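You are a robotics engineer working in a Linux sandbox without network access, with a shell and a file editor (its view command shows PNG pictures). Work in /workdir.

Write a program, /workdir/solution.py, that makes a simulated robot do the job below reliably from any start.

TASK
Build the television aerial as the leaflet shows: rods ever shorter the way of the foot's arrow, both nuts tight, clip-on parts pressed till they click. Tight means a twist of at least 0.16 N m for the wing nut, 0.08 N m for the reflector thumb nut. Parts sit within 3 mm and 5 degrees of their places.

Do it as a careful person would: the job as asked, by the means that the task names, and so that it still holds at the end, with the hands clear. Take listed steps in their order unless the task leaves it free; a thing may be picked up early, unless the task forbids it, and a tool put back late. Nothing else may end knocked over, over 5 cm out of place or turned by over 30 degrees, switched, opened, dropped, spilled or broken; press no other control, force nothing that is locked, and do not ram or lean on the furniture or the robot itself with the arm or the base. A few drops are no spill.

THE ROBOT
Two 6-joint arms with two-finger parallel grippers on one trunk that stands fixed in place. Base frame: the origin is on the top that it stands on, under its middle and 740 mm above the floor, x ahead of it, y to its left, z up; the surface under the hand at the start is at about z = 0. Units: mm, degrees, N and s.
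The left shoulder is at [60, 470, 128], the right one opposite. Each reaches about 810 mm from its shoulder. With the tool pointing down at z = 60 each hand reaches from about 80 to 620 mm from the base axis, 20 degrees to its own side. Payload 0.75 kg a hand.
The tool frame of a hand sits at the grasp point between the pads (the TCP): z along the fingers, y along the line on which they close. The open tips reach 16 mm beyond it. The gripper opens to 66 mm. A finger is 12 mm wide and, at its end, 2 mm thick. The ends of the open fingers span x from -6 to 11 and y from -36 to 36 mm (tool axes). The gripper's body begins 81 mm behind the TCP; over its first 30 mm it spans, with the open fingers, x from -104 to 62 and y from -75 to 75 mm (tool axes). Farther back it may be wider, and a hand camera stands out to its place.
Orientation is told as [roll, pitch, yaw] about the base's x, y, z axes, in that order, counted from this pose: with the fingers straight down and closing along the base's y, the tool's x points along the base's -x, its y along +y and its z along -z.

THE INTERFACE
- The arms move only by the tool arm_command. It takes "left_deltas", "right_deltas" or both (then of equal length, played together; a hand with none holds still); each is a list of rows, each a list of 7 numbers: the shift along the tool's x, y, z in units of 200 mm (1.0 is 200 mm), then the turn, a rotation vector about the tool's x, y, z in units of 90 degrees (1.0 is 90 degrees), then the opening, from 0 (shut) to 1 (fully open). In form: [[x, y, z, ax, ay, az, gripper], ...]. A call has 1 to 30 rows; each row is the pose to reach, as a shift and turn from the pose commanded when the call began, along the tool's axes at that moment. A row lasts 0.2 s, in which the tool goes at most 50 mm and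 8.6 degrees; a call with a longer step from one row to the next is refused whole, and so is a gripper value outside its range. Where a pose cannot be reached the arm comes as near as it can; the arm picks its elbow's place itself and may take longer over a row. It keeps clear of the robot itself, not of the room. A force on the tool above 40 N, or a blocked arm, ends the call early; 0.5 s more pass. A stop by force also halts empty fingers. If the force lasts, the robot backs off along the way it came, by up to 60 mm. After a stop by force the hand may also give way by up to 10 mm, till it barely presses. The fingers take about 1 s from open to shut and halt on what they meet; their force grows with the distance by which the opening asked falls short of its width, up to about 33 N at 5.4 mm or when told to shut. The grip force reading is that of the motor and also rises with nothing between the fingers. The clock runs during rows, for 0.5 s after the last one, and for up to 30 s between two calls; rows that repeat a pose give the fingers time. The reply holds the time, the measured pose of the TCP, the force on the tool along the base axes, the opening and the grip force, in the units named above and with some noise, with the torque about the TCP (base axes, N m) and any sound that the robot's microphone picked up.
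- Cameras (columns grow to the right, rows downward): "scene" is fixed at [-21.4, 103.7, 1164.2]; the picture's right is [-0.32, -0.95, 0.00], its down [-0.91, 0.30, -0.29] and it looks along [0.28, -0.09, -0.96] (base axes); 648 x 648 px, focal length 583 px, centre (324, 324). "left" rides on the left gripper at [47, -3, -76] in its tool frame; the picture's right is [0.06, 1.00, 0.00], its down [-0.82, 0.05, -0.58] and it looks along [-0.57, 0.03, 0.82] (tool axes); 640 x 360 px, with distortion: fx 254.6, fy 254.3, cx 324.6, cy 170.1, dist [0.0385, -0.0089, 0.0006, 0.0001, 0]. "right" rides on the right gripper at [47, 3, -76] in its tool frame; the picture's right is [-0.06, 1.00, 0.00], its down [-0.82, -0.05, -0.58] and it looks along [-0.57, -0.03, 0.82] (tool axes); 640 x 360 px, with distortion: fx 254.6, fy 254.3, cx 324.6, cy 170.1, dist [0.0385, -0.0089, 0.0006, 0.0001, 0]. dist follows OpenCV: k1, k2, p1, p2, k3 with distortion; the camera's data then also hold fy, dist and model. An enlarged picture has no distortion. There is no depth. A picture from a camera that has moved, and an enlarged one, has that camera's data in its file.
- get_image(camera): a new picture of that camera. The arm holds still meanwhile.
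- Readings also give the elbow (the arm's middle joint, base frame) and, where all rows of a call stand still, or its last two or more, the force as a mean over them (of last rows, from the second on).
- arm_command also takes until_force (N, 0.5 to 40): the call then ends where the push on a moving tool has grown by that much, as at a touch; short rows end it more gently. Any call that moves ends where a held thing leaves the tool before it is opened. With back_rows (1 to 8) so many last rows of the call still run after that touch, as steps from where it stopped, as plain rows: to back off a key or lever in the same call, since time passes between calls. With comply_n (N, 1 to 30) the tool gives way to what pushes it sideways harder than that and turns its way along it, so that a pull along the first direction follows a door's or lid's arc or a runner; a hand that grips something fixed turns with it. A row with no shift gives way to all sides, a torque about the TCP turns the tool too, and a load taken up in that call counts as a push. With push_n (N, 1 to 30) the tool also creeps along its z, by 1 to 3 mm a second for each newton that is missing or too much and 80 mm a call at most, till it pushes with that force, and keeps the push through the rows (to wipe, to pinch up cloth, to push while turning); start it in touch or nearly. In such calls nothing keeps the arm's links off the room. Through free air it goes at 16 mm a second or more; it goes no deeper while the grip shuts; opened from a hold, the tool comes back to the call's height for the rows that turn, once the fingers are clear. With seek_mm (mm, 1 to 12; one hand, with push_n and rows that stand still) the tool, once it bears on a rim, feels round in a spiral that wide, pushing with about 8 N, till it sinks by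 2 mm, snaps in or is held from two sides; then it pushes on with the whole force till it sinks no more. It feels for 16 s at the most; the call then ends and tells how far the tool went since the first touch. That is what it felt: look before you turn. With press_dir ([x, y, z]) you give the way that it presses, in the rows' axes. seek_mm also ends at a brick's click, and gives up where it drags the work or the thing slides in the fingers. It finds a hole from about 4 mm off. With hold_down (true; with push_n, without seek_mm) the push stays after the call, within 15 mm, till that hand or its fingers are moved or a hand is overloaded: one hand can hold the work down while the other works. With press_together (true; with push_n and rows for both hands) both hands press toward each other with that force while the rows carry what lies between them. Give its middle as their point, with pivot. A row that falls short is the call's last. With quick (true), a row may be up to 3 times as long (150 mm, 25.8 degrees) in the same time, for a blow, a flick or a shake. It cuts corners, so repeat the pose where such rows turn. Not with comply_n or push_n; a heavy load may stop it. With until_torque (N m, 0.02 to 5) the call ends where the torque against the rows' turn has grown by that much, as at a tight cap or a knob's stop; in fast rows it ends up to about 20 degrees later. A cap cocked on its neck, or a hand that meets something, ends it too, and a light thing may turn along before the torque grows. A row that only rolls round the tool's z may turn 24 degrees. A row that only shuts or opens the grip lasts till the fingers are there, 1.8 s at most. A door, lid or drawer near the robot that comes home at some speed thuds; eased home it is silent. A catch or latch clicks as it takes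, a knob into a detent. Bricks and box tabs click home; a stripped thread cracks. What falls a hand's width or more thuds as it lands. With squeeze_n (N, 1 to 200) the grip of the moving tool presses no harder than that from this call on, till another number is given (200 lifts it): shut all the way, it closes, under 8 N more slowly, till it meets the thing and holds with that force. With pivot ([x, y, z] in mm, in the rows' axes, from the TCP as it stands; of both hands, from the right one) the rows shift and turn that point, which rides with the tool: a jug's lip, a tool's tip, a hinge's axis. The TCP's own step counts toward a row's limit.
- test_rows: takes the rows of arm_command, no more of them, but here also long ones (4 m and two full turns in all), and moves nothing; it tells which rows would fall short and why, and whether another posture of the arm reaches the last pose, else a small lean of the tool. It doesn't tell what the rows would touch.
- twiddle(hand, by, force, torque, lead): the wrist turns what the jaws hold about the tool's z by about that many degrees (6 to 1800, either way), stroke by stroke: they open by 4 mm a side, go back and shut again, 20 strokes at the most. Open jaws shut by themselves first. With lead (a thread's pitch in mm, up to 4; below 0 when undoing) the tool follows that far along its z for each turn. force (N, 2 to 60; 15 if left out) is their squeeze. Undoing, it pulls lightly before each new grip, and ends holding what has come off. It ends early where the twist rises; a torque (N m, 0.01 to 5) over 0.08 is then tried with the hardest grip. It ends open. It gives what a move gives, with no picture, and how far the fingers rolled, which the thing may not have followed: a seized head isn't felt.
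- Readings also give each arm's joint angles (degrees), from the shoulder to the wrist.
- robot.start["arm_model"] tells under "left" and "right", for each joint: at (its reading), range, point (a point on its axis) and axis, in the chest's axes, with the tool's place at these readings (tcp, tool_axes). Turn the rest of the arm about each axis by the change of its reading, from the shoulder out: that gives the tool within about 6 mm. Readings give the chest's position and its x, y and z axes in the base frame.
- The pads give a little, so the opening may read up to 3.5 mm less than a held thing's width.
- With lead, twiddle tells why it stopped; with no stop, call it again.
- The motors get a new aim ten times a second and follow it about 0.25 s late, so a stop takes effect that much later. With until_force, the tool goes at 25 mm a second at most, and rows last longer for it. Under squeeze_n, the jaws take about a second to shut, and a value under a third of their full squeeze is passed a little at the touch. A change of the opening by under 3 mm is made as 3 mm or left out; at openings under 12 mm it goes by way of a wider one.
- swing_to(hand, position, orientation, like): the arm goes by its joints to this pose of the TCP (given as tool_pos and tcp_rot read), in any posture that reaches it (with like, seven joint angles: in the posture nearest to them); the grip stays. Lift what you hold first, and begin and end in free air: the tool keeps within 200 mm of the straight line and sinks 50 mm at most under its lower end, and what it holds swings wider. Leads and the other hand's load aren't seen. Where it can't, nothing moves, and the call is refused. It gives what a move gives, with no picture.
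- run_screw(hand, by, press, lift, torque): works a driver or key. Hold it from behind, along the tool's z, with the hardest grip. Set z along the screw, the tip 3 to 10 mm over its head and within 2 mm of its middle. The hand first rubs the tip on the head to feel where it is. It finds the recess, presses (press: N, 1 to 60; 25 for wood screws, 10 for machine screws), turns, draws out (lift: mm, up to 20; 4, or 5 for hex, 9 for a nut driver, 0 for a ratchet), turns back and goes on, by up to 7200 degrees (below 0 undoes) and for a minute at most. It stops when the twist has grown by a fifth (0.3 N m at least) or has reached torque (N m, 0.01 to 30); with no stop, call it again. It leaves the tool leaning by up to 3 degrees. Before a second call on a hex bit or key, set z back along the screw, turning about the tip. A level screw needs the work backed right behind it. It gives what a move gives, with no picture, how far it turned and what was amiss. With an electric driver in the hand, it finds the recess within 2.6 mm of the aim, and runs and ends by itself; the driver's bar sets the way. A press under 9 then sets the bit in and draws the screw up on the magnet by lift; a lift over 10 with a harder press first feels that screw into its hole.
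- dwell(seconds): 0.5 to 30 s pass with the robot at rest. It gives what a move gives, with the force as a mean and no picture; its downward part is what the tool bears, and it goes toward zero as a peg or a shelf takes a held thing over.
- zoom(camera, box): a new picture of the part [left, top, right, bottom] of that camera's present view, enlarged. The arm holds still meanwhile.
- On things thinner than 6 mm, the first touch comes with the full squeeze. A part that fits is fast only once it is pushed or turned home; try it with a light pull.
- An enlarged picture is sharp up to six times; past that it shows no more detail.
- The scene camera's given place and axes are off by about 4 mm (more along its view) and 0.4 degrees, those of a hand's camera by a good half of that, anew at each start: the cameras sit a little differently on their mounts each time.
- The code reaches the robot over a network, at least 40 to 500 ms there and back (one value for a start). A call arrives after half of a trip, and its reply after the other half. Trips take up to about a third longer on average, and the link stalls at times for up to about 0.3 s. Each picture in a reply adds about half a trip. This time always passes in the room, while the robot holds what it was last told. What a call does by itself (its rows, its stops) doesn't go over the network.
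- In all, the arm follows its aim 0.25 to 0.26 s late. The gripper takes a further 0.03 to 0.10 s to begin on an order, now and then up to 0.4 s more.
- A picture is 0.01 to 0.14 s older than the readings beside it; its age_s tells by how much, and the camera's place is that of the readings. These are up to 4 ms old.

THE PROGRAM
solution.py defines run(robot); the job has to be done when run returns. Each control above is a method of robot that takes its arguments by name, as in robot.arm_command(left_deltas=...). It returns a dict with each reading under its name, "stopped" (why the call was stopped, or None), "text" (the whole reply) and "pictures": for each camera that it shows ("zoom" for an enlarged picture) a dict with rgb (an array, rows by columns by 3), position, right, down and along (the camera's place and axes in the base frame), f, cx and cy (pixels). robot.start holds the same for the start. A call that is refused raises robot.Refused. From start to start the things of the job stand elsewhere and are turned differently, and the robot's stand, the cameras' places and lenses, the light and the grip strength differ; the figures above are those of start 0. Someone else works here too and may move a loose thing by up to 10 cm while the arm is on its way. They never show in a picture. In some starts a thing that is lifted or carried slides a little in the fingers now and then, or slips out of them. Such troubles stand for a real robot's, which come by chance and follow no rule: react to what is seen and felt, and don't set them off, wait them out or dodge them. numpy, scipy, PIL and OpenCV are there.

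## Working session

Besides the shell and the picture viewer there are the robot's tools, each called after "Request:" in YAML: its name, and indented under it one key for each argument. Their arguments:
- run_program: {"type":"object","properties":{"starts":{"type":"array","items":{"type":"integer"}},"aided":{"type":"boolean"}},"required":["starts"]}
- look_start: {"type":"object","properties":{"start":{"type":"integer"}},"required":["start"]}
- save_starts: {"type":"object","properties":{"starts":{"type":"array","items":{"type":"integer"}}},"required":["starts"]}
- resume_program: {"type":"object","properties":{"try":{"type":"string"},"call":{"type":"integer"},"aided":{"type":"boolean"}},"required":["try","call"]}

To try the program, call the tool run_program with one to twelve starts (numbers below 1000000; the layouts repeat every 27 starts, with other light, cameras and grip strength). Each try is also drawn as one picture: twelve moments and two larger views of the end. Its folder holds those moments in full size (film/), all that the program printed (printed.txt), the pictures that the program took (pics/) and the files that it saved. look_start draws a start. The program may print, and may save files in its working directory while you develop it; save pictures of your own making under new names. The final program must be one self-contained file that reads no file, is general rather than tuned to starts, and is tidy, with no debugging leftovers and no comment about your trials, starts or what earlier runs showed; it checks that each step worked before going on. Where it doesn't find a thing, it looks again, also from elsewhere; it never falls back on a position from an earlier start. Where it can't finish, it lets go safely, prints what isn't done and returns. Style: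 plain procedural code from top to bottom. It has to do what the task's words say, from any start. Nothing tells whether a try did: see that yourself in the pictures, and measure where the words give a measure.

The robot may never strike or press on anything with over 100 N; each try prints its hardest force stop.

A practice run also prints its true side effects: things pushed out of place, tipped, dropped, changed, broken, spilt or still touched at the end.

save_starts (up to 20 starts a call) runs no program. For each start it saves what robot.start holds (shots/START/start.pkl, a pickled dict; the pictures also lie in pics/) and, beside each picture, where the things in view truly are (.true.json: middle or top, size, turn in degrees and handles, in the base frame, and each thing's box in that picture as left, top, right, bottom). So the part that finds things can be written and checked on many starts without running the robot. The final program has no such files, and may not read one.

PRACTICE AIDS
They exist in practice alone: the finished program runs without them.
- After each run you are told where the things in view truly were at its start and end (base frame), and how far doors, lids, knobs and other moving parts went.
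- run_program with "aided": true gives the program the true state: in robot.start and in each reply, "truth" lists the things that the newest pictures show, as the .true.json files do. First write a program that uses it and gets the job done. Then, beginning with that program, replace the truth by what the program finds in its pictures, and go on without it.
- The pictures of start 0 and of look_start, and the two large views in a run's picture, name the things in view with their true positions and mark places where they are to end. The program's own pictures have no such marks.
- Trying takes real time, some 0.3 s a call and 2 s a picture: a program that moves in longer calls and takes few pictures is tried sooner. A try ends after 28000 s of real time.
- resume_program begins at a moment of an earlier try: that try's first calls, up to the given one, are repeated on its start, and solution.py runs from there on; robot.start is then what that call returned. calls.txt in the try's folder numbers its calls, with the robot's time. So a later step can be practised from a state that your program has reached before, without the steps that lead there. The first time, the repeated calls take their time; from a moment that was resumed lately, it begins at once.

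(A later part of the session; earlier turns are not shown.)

```bash
cd /workdir && cat src/85_measure*
```

```text
# ---------------------------------------------------------------- measuring from close by

def shows(view, body):
    local = apply(inv(view["camera"]["T"]), middle(body))
    off = np.abs(project(view, local) - view["size"] / 2) - view["size"] / 2
    return local[2] < body["shape"]["radius"] or off.max() * local[2] < 1.3 * body["shape"]["radius"] * view["f"]


def unknowns(cameras, bodies, loose):
    """The poses that a fit to these cameras' views may change, and what is known of them beforehand."""
    held, nodes, ties = [arm["held"] for arm in ARM.values()], [], []
    for hand, camera in cameras.items():
        arm = ARM[hand]
        nodes.append(camera)
        ties.append(tie(None, camera, 1.5, 0.4, expected(camera)))
        if arm["held"]:
            pads = {"T": camera["T"] @ inv(arm["mount"]) @ pose(PAD)}
            nodes += [pads, WORLD[arm["held"]]]
            ties += [tie(camera, pads, (2, 0.5, 2), (2, 6, 2)), tie(pads, nodes[-1], 0.01, 0.01)]
    for name, body in WORLD.items():
        if name == loose:
            ties.append(tie(WORLD[STEPS[name][0]], body, 3, (4, 4, 15), body["seat"]) if name in FITTED else resting_tie(name))
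        elif name == "foot":
            ties.append(tie(None, body, (1.0, 1.0, 0.02), (0.02, 0.02, 0.5)))
        elif name in FITTED:
            ties.append(tie(WORLD[STEPS[name][0]], body, 0.3, 1.0 if name == "mast" else 0.6, body["seat"]))
        elif name not in held and any(body is b for b in bodies):
            ties.append(tie(None, body, 0.8, min(2, 50 / body["shape"]["radius"])))
        else:
            continue
        nodes.append(body)
    return nodes, ties


def supports(matches, cameras, subjects):
    """How well each camera's views bear out each list of bodies that they show."""
    groups = [[m for m in matches if m["view"]["camera"] is camera and any(m["body"] is body for body in bodies)]
              for camera in cameras for bodies in subjects]
    return [support(group) for group in groups if sum(len(m["weight"]) for m in group) > 50] or [0.0]


def observe(views, loose=None, search=0.0):
    """Corrects the hands' poses and grips by the views, and the pose of one loose part; with both hands' views, the aerial's too.

    The last view of each hand is a wide one. Gives the weakest support of these things."""
    cameras = {view["camera"]["hand"]: view["camera"] for view in views}
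    wide = list({view["camera"]["hand"]: view for view in views}.values())
    bodies = [body for body in WORLD.values() if any(shows(view, body) for view in views)]
    subjects = [[WORLD[name]] for name in (loose, *(ARM[hand]["held"] for hand in cameras)) if name]
    subjects += [[WORLD[name] for name in FITTED if name != loose]] * (len(cameras) == 2)
    nodes, ties = unknowns(cameras, bodies, loose)
    starts, results = [dict(node) for node in nodes], []
    for stages in ([(views, search)], [(wide, 4), (views, 1.5)], [(views, 0 if search else 3)], [(wide, 12), (views, 3)]):
        for node, start in zip(nodes, starts):
            node["T"] = start["T"]
        for some, reach in stages:
            _, matches = fit(some, bodies, nodes, ties, WORLD.values(), reach, rounds=(12, 7, 4, 3), most=500)
        shares = supports(matches, cameras.values(), subjects)
        results.append((np.mean(shares) + 0.5 * support(matches), min(shares), [dict(node) for node in nodes]))
        if min(shares) > 0.7:
            break
    _, weakest, ends = max(results, key=lambda result: result[0])
    for node, start, end in zip(nodes, starts, ends):
        node.update(end)
        if "shape" in node and not any(node is body for group in subjects for body in group):
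            node["T"] = start["T"]
    if loose and len(cameras) == 1:
        body = WORLD[loose]
        body["T"] = max(body["T"], laid_down(body["T"], body["shape"], views[0]["camera"]["T"][:3, 3], 25), key=lambda T: T[2, 3])
    for hand, camera in cameras.items():
        arm = ARM[hand]
        tool = camera["T"] @ inv(arm["mount"])
        arm["trim"] = tool @ inv(modelled_pose(hand, arm["q"], arm["model"]))
        if arm["held"]:
            arm["grip"] = inv(tool) @ WORLD[arm["held"]]["T"]
        update_pose(hand)
        if weakest < 0.5 and not arm["held"]:
            POOR_EYES.append(camera["T"][:3, 3])
    return weakest


def resting_tie(name):
    """A part that lies nearly flat on one level lies quite flat there."""
    body = WORLD[name]
    T, upward = body["T"], np.argmax(np.abs(body["T"][2, :3]))
    axis, points = T[:3, upward] * np.sign(T[2, upward]), apply(T, body["shape"]["probes"])
    ground = support_height(points[points[:, 2] < points[:, 2].min() + 9])
    if name == "mast" or axis[2] < np.cos(np.radians(8 if body["shape"]["radius"] < 60 else 2)) or np.ptp(ground) > 1:
        return rest_tie(body)
    flat = pose(middle(body), rot(np.cross(axis, EZ), np.degrees(np.arccos(min(axis[2], 1))))) @ pose(-middle(body)) @ T
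    rise = ground[0] - lowest(body_at(flat, body["shape"]))
    if abs(rise) >= 3:
        return rest_tie(body)
    up = np.arange(3) == upward
    return tie(None, body, np.where(up, 0.4, 6), np.where(up, 10, 0.5), shifted(flat, rise * EZ))


def part_views(camera, body):
    """Enlarged views that cover the part, and last a wide one."""
    shape = body["shape"]
    length = shape["high"] - shape["low"]
    count = int(length.max() / 110) + 1
    steps = (np.arange(count) - (count - 1) / 2)[:, None] * np.eye(3)[np.argmax(length)] * length.max() / count
    size = np.linalg.norm(length) + 25 if count == 1 else 130
    aims = [aim for aim in apply(body["T"], shape["centre"] + steps) if unit(apply(inv(camera["T"]), aim))[2] > 0.62]
    return [hand_view(camera, aim, size) for aim in aims] + [hand_view(camera, middle(body), max(260, 2.3 * shape["radius"]))]


def like_before(name, T, before):
    """Of the poses in which the part looks as at T, the nearest to the one before; a round one has its x axis level."""
    turn = 180 if name == "wing nut" else STEPS[name][2] if name in STEPS else 360
    if name in ROUND:
        x = np.cross(T[:3, 2], EZ) if abs(T[2, 2]) < 0.9 else before[:3, 0]
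        T = frame(T[:3, 3], np.cross(T[:3, 2], x), T[:3, 2])
    return min((T @ pose(R=rot(EZ, angle)) for angle in range(0, 360, max(turn, 180))), key=lambda twin: gap(twin, before)[1])


def face(name):
    """Brings a free hand's camera to where it sees a loose part well. Gives that hand, or None."""
    body = WORLD[name]
    aim, far = middle(body), 170 + 0.45 * body["shape"]["radius"]
    points = apply(body["T"], body["shape"]["probes"][::1 + len(body["shape"]["probes"]) // 50])
    for distances, elevations, margin in (((far, far + 50), (65, 50), 30),
                                          ((far - 35, far + 20, far + 110), (85, 68, 50, 35), 14)):
        for hand in sorted(HANDS, key=lambda hand: np.linalg.norm(aim - SHOULDER[hand])):
            if go_and_look(hand, aim, distances, elevations, points, margin):
                return hand
    return None


def inspect(name):
    """Looks from close by at where a loose part is thought to lie. Tells whether it may be there."""
    body, known, hand = WORLD[name], standing(name), face(name)
    if hand is None:
        return True
    aim, before, views = middle(body), body["T"], part_views(hand_camera(hand), body)
    whole, small = views[0] if len(views) == 2 else views[-1], body["shape"]["radius"] < 50
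    observe(views, name, search=4)
    if name == "boom":
        body["T"] = best_twin(views[:-1], body, known)
        observe(views, name)
    if name != "boom" or body["support"] < 0.6:
        first, look = dict(body), look_of(name, before)
        found = recognise([whole], name, look, [(whole, apply(before, look[1]))], known, also=[before, body["T"]])
        body["T"] = found["T"]
        observe(views, name)
        if first["support"] > body["support"] + (0.12 if small else -0.03):
            body.update(first)
        enough = 0.75 if name == "clamp" else 0.64 if small else 0.5
        if body["support"] < (0.8 if found["colour"] < 0.25 < found["shown"] else enough):
            del WORLD[name]
            look_for([dict(views[-1], area=(aim - 170, aim + 170))], [name])
            return False
    body["T"] = like_before(name, body["T"], before)
    body.pop("score", None)
    return True


def in_doubt(names):
    """Those of the parts that have not been found, or only so faintly that they may be some other small shiny thing."""
    return [name for name in names if name not in WORLD or name in ("clamp", "wing nut") and WORLD[name].get("score", 2) < 1.03]


def search(names):
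    """Looks all over the bench for those of the parts that are in doubt: with the fixed camera, and then with the hands'."""
    if not in_doubt(names):
        return
    for hand in HANDS:
        rest(hand)
    look_for([scene_view()], in_doubt(names))
    aside = min(30 * RIG["searches"], 60) * rot(EZ, 137.5 * RIG["searches"]) @ EX   # each time from other places
    RIG["searches"] += 1
    for x, y in itertools.product((60, 230, 400), range(-680, 600, 170)):
        hand, aim = "left" if y > 0 else "right", aside + (x, y, 10)
        if in_doubt(names) and go_and_look(hand, aim, (250, 320), (75, 55)):
            look_for([dict(hand_view(hand_camera(hand), aim, 260), area=(aim - 200, aim + 200))], in_doubt(names))


def follow_aerial(view):
    """Finds what has been built again, as one rigid thing that may have been pushed along the bench."""
    parts, foot, results = [WORLD[name] for name in FITTED], WORLD["foot"], []
    before = foot["T"]
    for yaw, search in ((0, 0), (0, 30), (-5, 30), (5, 30), (-10, 30), (10, 30)):
        foot["T"] = before @ pose(R=rot(EZ, yaw))
        for name in FITTED[1:]:
            WORLD[name]["T"] = WORLD[STEPS[name][0]]["T"] @ WORLD[name]["seat"]
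        ties = [tie(None, foot, (30, 30, 0.02), (0.02, 0.02, 8))] + [tie(foot, part, 0.05, 0.05) for part in parts[1:]]
        fit([view], parts, parts if search else [], ties, WORLD.values(), search, rounds=(9, 6, 3) if search else (3,))
        share = sum(part["matched"] * part["seen"] for part in parts) / (1 + sum(part["seen"] for part in parts))
        results.append((share - 0.1 * bool(search), [part["T"] for part in parts]))
    for part, T in zip(parts, max(results, key=lambda result: result[0])[1]):
        part["T"] = T


def take_stock():
    """Checks with the fixed camera that all things lie as they are thought to, and looks for those that do not."""
    for hand in HANDS:
        rest(hand)
    view, unlike = scene_view(), {}
    follow_aerial(view)
    for name in [name for name in STEPS if name in WORLD and "seat" not in WORLD[name]]:
        body = judge([view], name, WORLD[name]["T"], standing(name))
        if body["shown"] > 0.6 and body["edges"] + 0.5 * body["colour"] < 0.75:
            unlike[name] = WORLD.pop(name)
    look_for([view], missing())
    WORLD.update({**unlike, **WORLD})


def locate(name):
    """Makes sure of how a loose part lies now, unless it has just been measured on the aerial."""
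    if "seat" in WORLD.get(name, ()):
        return
    for _ in range(12):
        search([name])
        if name not in WORLD:
            break
        place = middle(WORLD[name])
        if inspect(name):
            return
        REJECTED.append((name, place))
    REJECTED.clear()
    if not found_on_aerial(name):
        raise Trouble(f"the {name} is not to be found")


def station(hand, aim, subjects, coming=()):
    """Takes the free hand to where its camera sees the subjects round the aim well, and from aside of the other one."""
    obstacles = [*WORLD.values(), *fixtures(), *arm_bodies(OTHER[hand]), *coming]
    screens = [*WORLD.values(), *arm_bodies(OTHER[hand])]
    other = unit((ARM[OTHER[hand]]["T"] @ ARM[OTHER[hand]]["mount"])[:3, 3] * [1, 1, 0] - aim * [1, 1, 0])
    groups = [apply(body["T"], body["shape"]["probes"]) for body in subjects]
    groups = [points[np.argsort(np.linalg.norm(points - aim, axis=1))[:90:2]] for points in groups]
    worth, ranked = {}, []
    for order, T in enumerate(viewpoints(hand, aim, (180, 230, 290), (15, 28, 42))):
        eye = (T @ ARM[hand]["mount"])[:3, 3]
        key = tuple(np.round(eye))
        if key not in worth:
            seen = min(in_sight(eye, points, screens).mean() for points in groups)
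            aside = 1 - (unit((eye - aim) * [1, 1, 0]) @ other) ** 2
            busy = hidden(np.array([aim + 3 * (aim - eye)]), aim, WORLD["leaflet"], 0)[0]
            worth[key] = ((0.05 + seen) * (0.4 + aside) * (1.4 - unit(eye - aim)[2]) / (100 + np.linalg.norm(eye - aim))
                          * 0.6 ** busy * 0.4 ** letdowns(eye))
        ranked.append((worth[key] / (1 + order / 1000), T))
    ranked.sort(key=lambda entry: -entry[0])
    travel_to_any(hand, (T for _, T in ranked if hand_fits(hand, T, FULL_WIDTH, obstacles, 25, 25)))


def close_views(aim):
    return [hand_view(camera, aim, size) for camera in map(hand_camera, HANDS) for size in (60, 210)]
```

```bash
cd /workdir && cat src/88_handle*
```

```text
# ---------------------------------------------------------------- taking, putting down and fitting

def pad_point(hand):
    return apply(ARM[hand]["T"], PAD)


def grips(hand):
    """Whether the fingers are as far apart as the part is wide."""
    return -6.2 < ARM[hand]["width"] - ARM[hand]["hold"]["width"] < 3


def check_grip(hand):
    if not grips(hand):
        raise Trouble(f"the {ARM[hand]['held']} is not in the fingers")


def skim(hand, tool):
    """Lowers fingertips that are just over the bench till they touch it, so that they get hold of a thin edge that lies on it."""
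    height = min(map(lowest, finger_bodies(tool, ARM[hand]["opening"]))) - support_height(pad_point(hand)[None])[0]
    if height < 2.2:
        move(hand, shifted(tool, -(height + 3.0) * EZ), 1.5, free=False)


def pick_up(name, stop):
    """Goes over the part, measures it once more, grips and lifts it, and measures how it sits in the fingers."""
    hold, body, opening = stop["hold"], WORLD[name], stop["opening"]
    hand, before = hold["hand"], body["T"]
    arm, above = ARM[hand], drawn_back(before @ hold["T"])
    wide = FULL_WIDTH if hand_fits(hand, above, FULL_WIDTH, standing() + fixtures(), 8) else opening
    set_fingers(hand, min(wide, arm["opening"]))
    travel(hand, above)
    set_fingers(hand, wide)
    body.pop("seat", None)
    observe(part_views(hand_camera(hand), body), name, search=4)
    if body["support"] < 0.5 or gap(before, body["T"])[0] > 10:
        body["T"] = before
        raise Trouble(f"the {name} does not lie as it did")
    body["T"] = like_before(name, body["T"], before)
    if clearance(finger_bodies(body["T"] @ hold["T"], opening - 2), standing(name), 0) < -1:
        raise Trouble(f"there is no room for the fingers at the {name}")
    set_fingers(hand, opening)
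    arm.update(taken=dict(stop, T=body["T"]), hold=hold, among=opening)
    tool = body["T"] @ hold["T"]
    settle(hand, tool @ pose(-16 * EZ), (2.0, 1.5, 4.0))
    if np.abs(settle(hand, tool, (1.5, 1.5, 1.1), free=False)).max() > 2.8:
        raise Trouble(f"the fingers do not get to the {name}")
    if name == "wing nut" and abs(body["T"][2, 0]) > 0.15:
        skim(hand, tool)
    set_fingers(hand, 0, squeeze_n=SOFT.get(name, 200))
    arm.update(held=name, grip=inv(hold["T"]))
    body.pop("group", None)
    check_grip(hand)
    move(hand, shifted(tool, stop["out"]), 4.0)
    check_grip(hand)
    camera = hand_camera(hand)
    observe([hand_view(camera, pad_point(hand), size) for size in (60, 220)], search=3)


def farthest_move(hand, shift, pace):
    """Shifts the hand by as much of this as it can reach."""
    ends = [shifted(ARM[hand]["T"], share * shift) for share in np.linspace(1, 0, 9)]
    move(hand, next((T for T in ends if joint_room(joints_for(hand, T)) > -2), ends[-1]), pace)


def let_go(hand, opening):
    """Opens the fingers and draws the hand back along them."""
    arm = ARM[hand]
    arm["held"] = None
    set_fingers(hand, opening, squeeze_n=200)
    arm["among"] = None
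    ends = [arm["T"] @ pose(-back * EZ) for back in (45, 35, 28)]
    end = next((T for T in ends if hand_fits(hand, T, opening, standing() + fixtures(), 4)), drawn_back(arm["T"]))
    farthest_move(hand, end[:3, 3] - arm["T"][:3, 3], 5.0)


def put_down(hand, stop):
    """Lowers the held part onto the bench at the stop and lets go."""
    arm, name = ARM[hand], ARM[hand]["held"]
    tool = stop["T"] @ stop["hold"]["T"]
    tool = shifted(tool, EZ * (lowest(body_at(stop["T"], SHAPES[name])) - lowest(body_at(tool @ arm["grip"], SHAPES[name]))))
    travel(hand, shifted(tool, stop["out"]))
    check_grip(hand)
    move(hand, shifted(tool, -1.5 * EZ), 2.5, free=False)
    WORLD[name]["T"] = stop["T"]
    let_go(hand, stop["opening"])


def shove(name):
    """Shoves a part that lies where it cannot be taken out into the open."""
    body, obstacles = WORLD[name], standing(name) + fixtures()
    body.pop("seat", None)
    ways = ways_aside(name, obstacles)[:6] if lowest(body) < 25 else []
    for shift in sorted(ways, key=lambda way: sum(unit(way) @ unit(old) > 0.9 for old in body.get("shoved", []))):
        if found := shoving_pose(name, shift, obstacles):
            break
    else:
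        raise Trouble(f"there is no way to take the {name}")
    (hand, tool), before = found, middle(body)
    body.setdefault("shoved", []).append(shift)
    set_fingers(hand, 23)
    travel(hand, drawn_back(tool))
    observe(part_views(hand_camera(hand), body), name, search=4)
    if body["support"] < 0.5 or np.linalg.norm(middle(body) - before) > 6:
        raise Trouble(f"the {name} does not lie as it did")
    tool, ARM[hand]["among"] = shifted(tool, middle(body) - before), SHUT
    set_fingers(hand, SHUT)
    settle(hand, tool @ pose(-10 * EZ), (1.5, 1.5, 3))
    for end in (-3.5 * EZ, shift - 3.5 * EZ):
        move(hand, shifted(tool, end), 2.0, free=False)
    let_go(hand, SHUT)
    body["T"] = shifted(body["T"], 0.8 * shift)


def fetch(name, fitting, waiting=()):
    """Takes the part, by way of the bench if need be, till it can be brought where it is to go. Gives the stop there.

    Parts that are in its way are put aside first; the waiting ones are those that it is itself in the way of."""
    for _ in range(9):
        locate(name)
        blocking = in_the_way(name, waiting) if len(waiting) < 3 else []
        if blocking:
            put_aside(blocking[0], (*waiting, name))
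            continue
        leg = plan(name, fitting)
        if leg is None:
            shove(name)
            continue
        SHUNNED[name] += [leg["index"] - leg["index"] % len(LEANS) + (leg["index"] + k) % len(LEANS) for k in (-1, 0, 1)]
        pick_up(name, leg["from"])
        if leg["last"]:
            return leg["to"]
        put_down(leg["to"]["hold"]["hand"], leg["to"])
        del SHUNNED[name][-3:]
    raise Trouble(f"the {name} does not come to lie as it should")


def put_aside(name, waiting=()):
    stop = fetch(name, False, waiting)
    put_down(stop["hold"]["hand"], stop)
    del SHUNNED[name][-3:]
    locate(name)


def place_to_leave(hand):
    """Where to put down the held part as it sits in the fingers now: on a free spot, or else where it was taken."""
    arm, name = ARM[hand], ARM[hand]["held"]
    hold, obstacles = dict(arm["hold"], T=inv(arm["grip"])), standing() + fixtures()
    poses = np.array(bench_poses(name, arm["taken"]["T"]))
    tools = poses @ hold["T"]
    room = joint_room(joints_for(hand, tools))
    costs = tools[:, 2, 2] + 2 * np.abs(tools[:, 2, 1]) + 0.15 * np.maximum(12 - room, 0)
    stops = (stop_at(name, poses[i], hold, obstacles) for i in np.argsort(costs)[:60] if lies_free(name, poses[i], obstacles))
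    return next((stop for stop in stops if stop and allowed(stop)), arm["taken"])


def empty_hand(hand):
    """After trouble: puts down what is still held, and takes the fingers out from among things."""
    arm, name = ARM[hand], ARM[hand]["held"]
    if name and grips(hand) and not posture_is_free(hand, arm["q"], 4):
        farthest_move(hand, 35 * EZ, 4.0)
    if name and grips(hand):
        put_down(hand, place_to_leave(hand))
    elif name or arm["among"]:
        let_go(hand, max(arm["among"], arm["width"] + 4))
        if name:
            WORLD[name]["T"] = laid_down(WORLD[name]["T"], SHAPES[name], middle(WORLD[name]) + EZ)


def over_place(hand, turn, height):
    """The tool's pose that has the held part so high over its place."""
    arm = ARM[hand]
    return place_of(arm["held"], turn) @ pose(height * EZ) @ inv(arm["grip"])


def offset(name, turn):
    """Where the part is, as seen from its place."""
    return inv(place_of(name, turn)) @ WORLD[name]["T"]


def askew(name, error, axes):
    """Whether the part is turned from its place, about its first two or all three axes, by more than the cameras may err."""
    return np.degrees(np.linalg.norm(rotvec(error)[:axes])) > 4 + 50 / SHAPES[name]["radius"]


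def beside_place(hand, turn):
    """A pose of the tool a little over and beside the place, from which its camera sees where the part is to go."""
    arm, name = ARM[hand], ARM[hand]["held"]
    parent, _, _, entry = STEPS[name]
    aim, points = apply(place_of(name), entry * EZ), apply(WORLD[parent]["T"], SHAPES[parent]["probes"])
    points = points[np.argsort(np.linalg.norm(points - aim, axis=1))[:120:2]]
    over, obstacles, options = over_place(hand, turn, entry + 14), standing() + fixtures(), []
    for mm, angle in [(0, 0), *itertools.product((14, 26), range(0, 360, 45))]:
        T = shifted(over, mm * rot(EZ, angle) @ EX)
        load = [body_at(T @ arm["grip"], SHAPES[name])]
        if hand_fits(hand, T, arm["width"], obstacles, 7, 9) and clearance(load, obstacles, 7) >= 7:
            seen = seen_share(hand, T, arm["width"], points, load + [WORLD[n] for n in FITTED])
            options.append((seen - mm / 250 - max(12 - joint_room(joints_for(hand, T)), 0) / 20, T))
    return max(options, key=lambda option: option[0], default=(0, over))[1]


def watch(hand, turn):
    """Takes the other hand to where it sees the held part and its place."""
    name = ARM[hand]["held"]
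    parent, _, _, entry = STEPS[name]
    seated = over_place(hand, turn, 0)
    coming = finger_bodies(seated, FULL_WIDTH) + [body_at(seated, PALM), body_at(place_of(name, turn), SHAPES[name])]
    station(OTHER[hand], apply(place_of(name), entry * EZ), [WORLD[name], WORLD[parent]], coming)


def take_aim(hand, turn):
    """Measures with both cameras how the held part stands to its place, and brings it over that."""
    name = ARM[hand]["held"]
    entry = STEPS[name][3]
    for _ in range(5):
        before, aim = ARM[hand]["grip"], (apply(place_of(name), entry * EZ) + apply(WORLD[name]["T"], (entry - 14) * EZ)) / 2
        if observe(close_views(aim), search=5) < 0.5:
            watch(hand, turn)
        elif max(gap(before, ARM[hand]["grip"])) < 2.5:
            break
    else:
        raise Trouble(f"the {name} and its place are not to be made out")
    seated = over_place(hand, turn, 3)
    if not keeps_clear(hand, joints_for(hand, seated), seated, ARM[hand]["width"], standing() + fixtures(), -1, 0):
        raise Trouble(f"the {name} has turned too far in the fingers")
    settle(hand, over_place(hand, turn, entry + 9), (1.5, 1.5, 4))
    check_grip(hand)


def lower_into_place(hand, turn, enough):
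    """Lowers the part gently till it is no more than so high over its place, lifting it a little where it catches."""
    name, caught, aside, drift = ARM[hand]["held"], 0, np.zeros(3), np.zeros(3)
    height = entry = STEPS[name][3]
    take_aim(hand, turn)
    while caught < 16:
        move(hand, shifted(over_place(hand, turn, max(height - 7, enough - 6)), aside), 1.5, free=False)
        check_grip(hand)
        if not enough <= offset(name, turn)[2, 3] <= height - 2.5:
            observe(close_views(apply(place_of(name), entry * EZ)), search=3)
        error = offset(name, turn)
        reached, tipped = error[2, 3], askew(name, error, 2)
        if reached < enough:
            return
        if tipped or reached > height - 2.5:
            caught += 1 + tipped
            miss = (WORLD[name]["T"] - place_of(name))[:3, 3] * [1, 1, 0]
            drift = np.clip(drift + 0.4 * (miss - aside - drift), -1.2, 1.2)
            aside = 0.08 * caught * rot(EZ, 137.5 * caught) @ EX - drift
            if tipped or caught % 4 == 0 and reached > entry - 4:
                farthest_move(hand, (entry + 14 - reached) * EZ, 4.0)
                move(hand, beside_place(hand, turn), 4.0)
                take_aim(hand, turn)
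                reached = height = entry
            else:
                move(hand, shifted(over_place(hand, turn, reached + 4), aside), 3.0)
        height = min(reached, height)
    raise Trouble(f"the {name} does not go into its place")
```

```bash
cd /workdir && cat src/80_plan*
```

```text
# ---------------------------------------------------------------- planning how a part is taken, turned and brought

FITTED = ["foot"]   # what has been built so far; each of its parts knows its "seat" on the one under it
LEANS = np.arange(0, 360, 10)
ALL_ROUND = [rot(EZ, angle) @ EX for angle in range(0, 180, 30)]
# A pinch: the point between the pads, the way they close, the width there, how far the tips reach past the point,
# and the most that the hand may lean when the part is fitted in this hold.
PINCHES = {"mast": [((0, 0, 60), EX, 20, 6, 60), ((0, 0, 45), EX, 20, 6, 60), ((0, 0, 60), EY, 20, 6, -1),
                    ((0, 0, 97), EY, 22, 4, 30)] + [((x, 0, 97), EZ, 10, 4, -1) for x in (-24, 24)]
           + [((0, 0, z), axis, 20, bite, -1) for axis in (EX, EY) for z, bite in ((25, 6), (78, 6), (35, -1), (55, -1), (75, -1))],
           "boom": [((0, 0, -4.5), EY, 15, 3.5, 30)] + [((x, 0, -7.5), EZ, 15, 4, 95) for x in (-75, 64)],
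           "clamp": [((0, 0, -2), EY, 22, 3.5, 30), ((0, 0, -1), EX, 30, 3, -1)]
           + [((0, y, z), EX, 30, 2, -1) for y in (-9, 9) for z in (-4.5, 0)] + [((x, 0, -1), EY, 22, 2, -1) for x in (-9, 9)],
           "wing nut": [((0, 0, 5.5), EY, 13.8, 3.5, 0), ((0, 0, 7), EY, 13.8, 1.5, -1)]
           + [((0, 0, 12.5), rot(EZ, roll) @ EX, 35.5, bite, -1) for roll in (-16, -8, 0, 8, 16) for bite in (3.3, 4.4, 5.5)]
           + [((0, 0, z), EX, 35.5, 1.5, -1) for z in (9, 12.5)] + [((0, 0, 7), EZ, 14, bite, -1) for bite in (3.3, 1, -1.5)]
           + [((0, 0, 3), rot(EZ, yaw) @ EY, 13.8, 2, -1) for yaw in (-40, -20, 20, 40)],
           "reflector": [((-34, 0, 78), EX, 12, 8, 20), ((-34, 0, 63), EY, 14.6, 4, 60), ((-10, 0, -3), EY, 22, 4, 40)],
           "thumb nut": [((0, 0, z), axis, 16.1, bite, most) for axis in ALL_ROUND
                         for z, bite, most in ((9.5, 3, 30), (7.5, 1.5, -1))]
           + [((0, 0, 7), EZ, 14, bite, -1) for bite in (3, -2)],
           "dipole": [((0, 0, 17), EX, 38, 6, 30), ((0, 0, 19.5), EY, 44, 3, -1), ((0, 0, -6), EY, 21.9, 3, -1)],
           "balun": [((0, 0, z), axis, 9.4, bite, most) for axis in ALL_ROUND for z, bite, most in ((22, 4, 30), (18, 2.5, -1))]
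           + [((0, 0, 0.9), EX, 31.2, 4, -1), ((0, 0, 0.9), EY, 37.1, 4, -1)],
           "lid": [((0, 0, z), axis, width, bite, most) for axis, width in ((EX, 43.1), (EY, 49.1))
                   for z, bite, most in ((-1, 3, 30), (0.5, 2, -1), (-4.5, 2, -1))],
           "cap": [((0, 0, z), axis, 16, bite, most) for axis in ALL_ROUND for z, bite, most in ((9.5, 4, 30), (7, 2.5, -1))]
           + [((0, 0, 8.5), EZ, 17, bite, -1) for bite in (4, -2)],
           **{colour: [((0, 0, 8), EX, 14, 4, 20)] + [((x, 0, z), EY, 21.9, 2.5, -1) for x in (-5, 5) for z in (-5.5, -4.2, -2.5)]
              for colour in RODS}}
# The ways in which a part may be put down, and by how many degrees it may be off them when it is let go.
RESTS = {"mast": ([ON_SIDE, ON_SIDE.T], 0), "boom": ([UPRIGHT], 0), "clamp": ([UPRIGHT, ON_SIDE, ON_SIDE.T], 10),
         "wing nut": ([UPRIGHT] + [ON_SIDE @ rot(EZ, roll) for roll in (-12, 12)], 20),
         "reflector": ([UPRIGHT], 0), "thumb nut": ([UPRIGHT, ON_SIDE], 10), "dipole": ([UPRIGHT, ON_END, ON_END.T], 0),
         "balun": ([UPRIGHT], 40), "lid": ([UPRIGHT, ON_SIDE, ON_END], 0), "cap": ([UPRIGHT, ON_SIDE], 20),
         **{colour: ([UPRIGHT, ON_END, ON_END.T], 10) for colour in RODS}}
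HOLDS = {}                                # name -> all the ways to hold that part
SHUNNED = {name: [] for name in STEPS}    # name -> the holds that have been tried on it without getting it anywhere


def place_of(name, turn=0):
    parent, place = STEPS[name][:2]
    return (WORLD[parent]["T"] if parent in FITTED else place_of(parent)) @ pose(place, rot(EZ, turn))


def places_of(name):
    return [place_of(name, turn) for turn in range(0, 360, STEPS[name][2])]


def planned(name):
    return body_at(place_of(name), SHAPES[name])


def stand_off(tool):
    """How far back along its fingers a hand begins and ends a grasp: less up on the aerial, where the arms are stretched."""
    return np.where(tool[..., 2, 3] > 120, 22.0, 45.0)


def drawn_back(tool, share=1.0):
    out = tool.copy()
    out[..., :3, 3] -= share * stand_off(tool)[..., None] * tool[..., :3, 2]
    return out


def holds_of(name):
    """Every pinch at every lean and either way round, for each hand; "T" is the tool's pose in the part's frame."""
    if name not in HOLDS:
        part, holds = [body_at(np.eye(4), SHAPES[name])], []
        for (point, axis, width, bite, most), sign, lean in itertools.product(PINCHES[name], (1, -1), LEANS):
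            along = rot(axis, lean) @ (EY if axis[2] else -EZ)
            T = frame(point, sign * axis, along) @ pose(bite * EZ - PAD)
            clear = all(clearance(finger_bodies(T @ pose(-back * EZ), width + 5), part, 1) >= 1 for back in (0, 8, 20))
            tips = np.array([T @ (x, s * (width / 2 + 3), PAD[2] + 0.3, 1) for x in (-2, 9.3) for s in (1, -1)])
            holds.append({"T": T, "tips": tips, "width": width,
                          "clear": clear and clearance([body_at(T, PALM)], part, 4) >= 4,
                          "fits": -along[2] >= np.cos(np.radians(max(most, 0) + 1)) and most >= 0})
        HOLDS[name] = [dict(hold, hand=hand) for hand in HANDS for hold in holds]
    return HOLDS[name]


def reach_costs(name, poses, rise=20):
    """For each pose of the part and each hold, how awkward that is; infinite out of reach or too near the bench."""
    if len(poses) > 24:
        return np.vstack([reach_costs(name, poses[i:i + 24], rise) for i in range(0, len(poses), 24)])
    holds = holds_of(name)
    costs = np.full((len(poses), len(holds)), np.inf)
    for hand in HANDS:
        index = np.array([i for i, hold in enumerate(holds) if hold["clear"] and hold["hand"] == hand])
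        tools = poses[:, None] @ np.array([holds[i]["T"] for i in index])
        rows, columns = np.nonzero(tools[..., 2, 2] < 0.1)
        tools = tools[rows, columns]
        room = joint_room(joints_for(hand, np.array([tools, drawn_back(tools), shifted(tools, rise * EZ)]))).min(0)
        palm = (tools[:, 2, :3] @ PALM["corners"].T).min(1) + tools[:, 2, 3]
        tips = (np.array([holds[i]["tips"] for i in index])[columns] @ poses[rows, :3].transpose(0, 2, 1)).reshape(-1, 3)
        tip = (tips[:, 2] - support_height(tips)).reshape(len(rows), -1).min(1) if len(rows) else 0
        cost = (1.2 * np.arccos(np.minimum(-tools[:, 2, 2], 1)) + 0.15 * np.maximum(12 - room, 0)
                + 0.1 * np.maximum(25 - palm, 0) + 1.5 * np.abs(tools[:, 2, 1]))
        good = (room > 0.5) & (palm > 9) & (tip > 0.6)
        costs[rows[good], index[columns[good]]] = cost[good]
    return costs


def finger_room(name, T, hold, obstacles):
    """How far each finger can stand off the part at T while the hand comes and goes, and what that costs; None if it cannot."""
    hand, tool, part = hold["hand"], T @ hold["T"], [body_at(T, SHAPES[name])]
    if hand_fits(hand, tool, hold["width"], obstacles, 0.6, 5):
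        for room, spare, cost in ((6, 3, 0), (4, 3, 0.3), (3, 1.8, 1), (2.5, 0.6, 1.8)):
            width = hold["width"] + 2 * room
            way_in = (hand_fits(hand, drawn_back(tool, t), width, obstacles, 0.6 + 4 * t, 5) for t in (0, 0.2, 0.4, 0.7, 1))
            if (clearance(finger_bodies(shifted(tool, (spare - 0.6) * EZ), width), obstacles, spare) >= spare
                    and all(way_in) and clearance(finger_bodies(tool, width), part, 1) >= 1):
                return room, cost
    return None


def way_out(name, T, hold, obstacles):
    """The shift that takes the held part from T into free air: straight up, or else up and back along the fingers."""
    hand, tool, shape = hold["hand"], T @ hold["T"], SHAPES[name]
    under = [WORLD["board"], WORLD["tray"]] + [WORLD[n] for n in FITTED if clearance([body_at(T, shape)], [WORLD[n]], 2) < 2]
    above = [body for body in obstacles if not any(body is other for other in under)]
    for shift, things in ((40 * EZ, above), (22 * EZ - 35 * tool[:3, 2], obstacles), (6 * EZ - 50 * tool[:3, 2], obstacles)):
        end, load = shifted(tool, shift), [body_at(shifted(T, shift), shape)]
        if (all(clearance([body_at(shifted(T, t * shift), shape)], things, 0) > -0.7 for t in np.linspace(0.1, 0.9, 9))
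                and clearance(load, obstacles + link_bodies(hand, joints_for(hand, end)), 4) >= 4
                and all(hand_fits(hand, shifted(tool, t * shift), hold["width"], obstacles, 3 * t, 5) for t in (0.3, 0.6, 1))):
            return shift
    return None


def stop_at(name, T, hold, obstacles, fitting=False):
    """How the hand takes or leaves the part at T in this hold, and what that adds to the cost; None if it cannot."""
    room = finger_room(name, T, hold, obstacles)
    out = room and (EZ if fitting else way_out(name, T, hold, obstacles))
    if out is None:
        return None
    near_robot = 45 - from_robot(T @ hold["T"], 45)
    return {"T": T, "hold": hold, "opening": hold["width"] + 2 * room[0], "out": out,
            "cost": room[1] + 0.5 * (1 - unit(out)[2]) + 0.05 * near_robot}


def allowed(stop):
    """Whether the robot itself lets the hand go to the stop."""
    if "allowed" not in stop:
        tool = stop["T"] @ stop["hold"]["T"]
        stop["allowed"] = guard_allows(stop["hold"]["hand"], tool, stand_off(tool))
    return stop["allowed"]


def awkwardness(name, obstacles, shift=0 * EZ):
    """The cost of the easiest way to take the part as it lies, or so much aside of that; infinite if there is none."""
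    T, best = shifted(WORLD[name]["T"], shift), np.inf
    costs = reach_costs(name, T[None])[0]
    for i in np.argsort(costs):
        if costs[i] < best - 0.1 and (stop := stop_at(name, T, holds_of(name)[i], obstacles)) and allowed(stop):
            best = min(best, costs[i] + stop["cost"])
    return best


def loose_near(body, reach, *but):
    """The loose parts within reach of the body, the nearest first."""
    gaps = {name: clearance([WORLD[name]], [body], reach) for name in STEPS if name in WORLD and name not in [*FITTED, *but]}
    return sorted((name for name in gaps if gaps[name] < reach), key=gaps.get)


def in_the_way(name, waiting):
    """The loose parts that had better go before this one is taken."""
    near, now = loose_near(WORLD[name], 70, name, *waiting), awkwardness(name, standing(name) + fixtures())
    enough = max(awkwardness(name, standing(name, *near) + fixtures()) + 1, 2) if near and now > 2 else now
    if now <= enough:
        return []
    for other in near[::-1]:
        fewer = [n for n in near if n != other]
        near = fewer if awkwardness(name, standing(name, *fewer) + fixtures()) <= enough else near
    return sorted(near, key=lambda other: awkwardness(other, standing(other) + fixtures()))


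def shut_in_by(name):
    """The later parts that would be hard to get at once this one is fitted."""
    others, lasting = [], standing(*(n for n in STEPS if n not in FITTED)) + fixtures()
    for other in loose_near(planned(name), 170, name):
        then = awkwardness(other, lasting + [planned(name)])
        if then > 1.5 and then > awkwardness(other, lasting) + 0.3:
            others.append(other)
    return others


def free_spots(name, avoided):
    """Spots of the bench with much room round them: some for both hands and some on each side."""
    grid = np.array([(x, y, 0.0) for x in range(110, 481, 15) for y in range(-510, 511, 15)])
    ring = 22 * np.array([rot(EZ, angle) @ EX for angle in range(0, 360, 45)])
    heights = support_height((grid[:, None] + ring).reshape(-1, 3)).reshape(len(grid), -1)
    grid[:, 2] = heights[:, 0]
    points = np.vstack([apply(b["T"], b["shape"]["probes"]) for b in standing(name) + robot_stands() + avoided])
    points = points[(points[:, 2] > 10) & (points[:, 2] < 250)]
    room = np.minimum(cKDTree(points[:, :2]).query(grid[:, :2])[0], 130) * (np.ptp(heights, axis=1) < 1)
    reach = np.array([np.linalg.norm((grid - SHOULDER[hand])[:, :2], axis=1) for hand in HANDS])
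    spots = []
    for worth in (room - np.maximum(reach.max(0) - 490, 0), *(room - 0.4 * np.abs(r - 380) for r in reach)):
        for _ in range(3):
            spots.append(grid[np.argmax(worth)])
            worth[np.linalg.norm(grid - spots[-1], axis=1) < 60] = -np.inf
    return spots


def bench_poses(name, lying, avoided=()):
    """Poses in which the part can be put down on free spots; one way is that in which it has been lying."""
    shape, rests, poses = SHAPES[name], RESTS[name][0], []
    rests = rests + [lying[:3, :3]] * all(rest[2] @ lying[2, :3] < 0.97 for rest in rests)
    for spot, rest, yaw in itertools.product(free_spots(name, list(avoided)), rests, range(0, 360, 30)):
        R = rot(EZ, yaw) @ rest
        T = pose(spot - R @ (shape["centre"] if name != "reflector" else [-15, 0, 0]), R)
        T[2, 3] += spot[2] - lowest(body_at(T, shape))
        poses.append(T)
    return poses


def lies_free(name, T, obstacles):
    """Whether the part can be put down at T, clear of all else and on one level."""
    points = apply(T, SHAPES[name]["probes"])
    low = points[points[:, 2] < points[:, 2].min() + 12]
    return (np.ptp(support_height(low)) < 1 and clearance([body_at(shifted(T, 2 * EZ), SHAPES[name])], obstacles, 1) >= 1
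            and clearance([body_at(shifted(T, 12 * EZ), SHAPES[name])], obstacles, 10) >= 10)


def best_legs(costs, first_goal, slack):
    """The cheapest way from pose 0 to a goal, as legs (from pose, hold, to pose, hold that the hand stands as there)."""
    to_go = np.where(np.arange(len(costs)) >= first_goal, 0.0, np.inf)
    holds, rounds = np.arange(costs.shape[1]), []
    for _ in range(4):
        options = costs + to_go[:, None]
        options[0] = np.inf
        ends, value, stands = options.argmin(0), options.min(0), holds.copy()
        on_bench = options[:first_goal].argmin(0), options[:first_goal].min(0)
        for steps in range(-slack // 10, slack // 10 + 1):
            other = holds - holds % len(LEANS) + (holds + steps) % len(LEANS)
            better = on_bench[1][other] + 0.25 * steps ** 2 < value
            ends[better], stands[better] = on_bench[0][other][better], other[better]
            value[better] = on_bench[1][other][better] + 0.25 * steps ** 2
        totals = costs[:first_goal] + value
        to_go = np.r_[totals.min(1) + 3, to_go[first_goal:]]
        rounds.append((totals.argmin(1), ends, stands))
    legs, at = [], 0
    while np.isfinite(to_go[0]) and at < first_goal:
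        best, ends, stands = rounds.pop()
        legs.append((at, best[at], ends[best[at]], stands[best[at]]))
        at = legs[-1][2]
    return legs


def first_leg(name, goals, fitting):
    """The first leg of the best way to bring the part to one of the goals, by way of the bench if need be; or None."""
    holds, obstacles = holds_of(name), standing(name) + fixtures()
    for direct in (True, False):
        poses = np.array([WORLD[name]["T"], *([] if direct else bench_poses(name, WORLD[name]["T"])), *goals])
        costs, first_goal, stops = reach_costs(name, poses), len(poses) - len(goals), {}
        np.add.at(costs[0], SHUNNED[name], 0.7)
        if fitting:
            costs[first_goal:] = np.where([hold["fits"] for hold in holds],
                                          2 * reach_costs(name, poses[first_goal:], STEPS[name][3] + 14), np.inf)
        while legs := best_legs(costs, first_goal, RESTS[name][1]):
            visits = [stop for leg in legs for stop in (leg[:2], leg[2:])]
            unchecked = [stop for stop in visits if stop not in stops]
            if not unchecked:
                barred = next((stop for stop in visits if not allowed(stops[stop])), None)
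                if barred is None:
                    return {"index": legs[0][1], "from": stops[visits[0]], "to": stops[visits[1]], "last": len(legs) == 1}
                costs[barred] = np.inf
            for at, hold in dict.fromkeys(unchecked):
                at_place = fitting and at >= first_goal
                if at > 0 and not at_place and not lies_free(name, poses[at], obstacles):
                    costs[at] = np.inf
                    break
                stop = stops[at, hold] = stop_at(name, poses[at], holds[hold], obstacles, at_place)
                costs[at, hold] += stop["cost"] if stop else np.inf
    return None


def leaning(leans, yaws):
    """Poses of the tool with its fingertips at the origin, pointing down or leaning by these angles to every side."""
    tilts = [UPRIGHT] + [rot(rot(EZ, azimuth) @ EX, lean) for lean in leans for azimuth in range(0, 360, 30)]
    return np.array([pose(R=tilt @ rot(EZ, yaw) @ FINGERS_DOWN) @ pose(-PAD) for tilt in tilts for yaw in yaws])


def ways_aside(name, obstacles):
    """Shifts along the bench that take a part to where it can be taken, the best first."""
    body, options = WORLD[name], []
    for mm, angle in itertools.product((25, 50), range(0, 360, 30)):
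        shift = mm * rot(EZ, angle) @ EX
        path = [body_at(shifted(body["T"], t * shift + 1.5 * EZ), body["shape"]) for t in np.linspace(0.1, 1, 6)]
        if clearance(path, obstacles, 0) >= 0:
            options.append((awkwardness(name, obstacles, shift) + mm / 50, shift))
    return [shift for cost, shift in sorted(options, key=lambda option: option[0]) if np.isfinite(cost)]


def shoving_pose(name, shift, obstacles):
    """A hand, and a pose in which its shut fingertips stand behind or on the part to shove it by the shift; or None."""
    body, turns = WORLD[name], leaning((15, 30, 45), range(0, 360, 45))
    points = sorted({pinch[0] for pinch in PINCHES[name]}, key=lambda point: np.linalg.norm(point - body["shape"]["centre"]))
    for back, point, hand in itertools.product((20, 14, 8, 4, 0, -5), points[::1 + len(points) // 3], HANDS):
        tip = apply(body["T"], np.array(point)) - back * unit(shift)
        tools = pose([*tip[:2], lowest(body) + 3]) @ turns
        for tool in tools[(joint_room(joints_for(hand, tools)) > 3) & (np.abs(tools[:, 2, 1]) < 0.4)]:
            while (apart := clearance(finger_bodies(tool, SHUT), [body], 7)) < 0.5:
                tool = shifted(tool, max(0.5, -apart) * EZ)
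            way = [drawn_back(tool), *(shifted(tool, t * shift) for t in (0, 0.3, 0.6, 1))]
            if (apart < 7 and all(hand_fits(hand, T, SHUT, obstacles, 1.5) for T in way)
                    and guard_allows(hand, tool, stand_off(tool))):
                return hand, tool
    return None


def plan(name, fitting):
    """The first leg of the way to the part's place, or else to a spot well out of the way; or None."""
    for hand in HANDS:
        forget_trim(hand)
    if not fitting:
        avoided = [WORLD[name], *(planned(n) for n in STEPS if n not in FITTED)]
        return first_leg(name, bench_poses(name, WORLD[name]["T"], avoided), False)
    leg = first_leg(name, places_of(name), True)
    if leg is None and name == "boom" and "seat" not in WORLD[name]:
        # A boom on its side may have to be laid on the mast the wrong way round, to be taken from above there.
        return first_leg(name, [place_of(name, 180)], True)
    return leg
```

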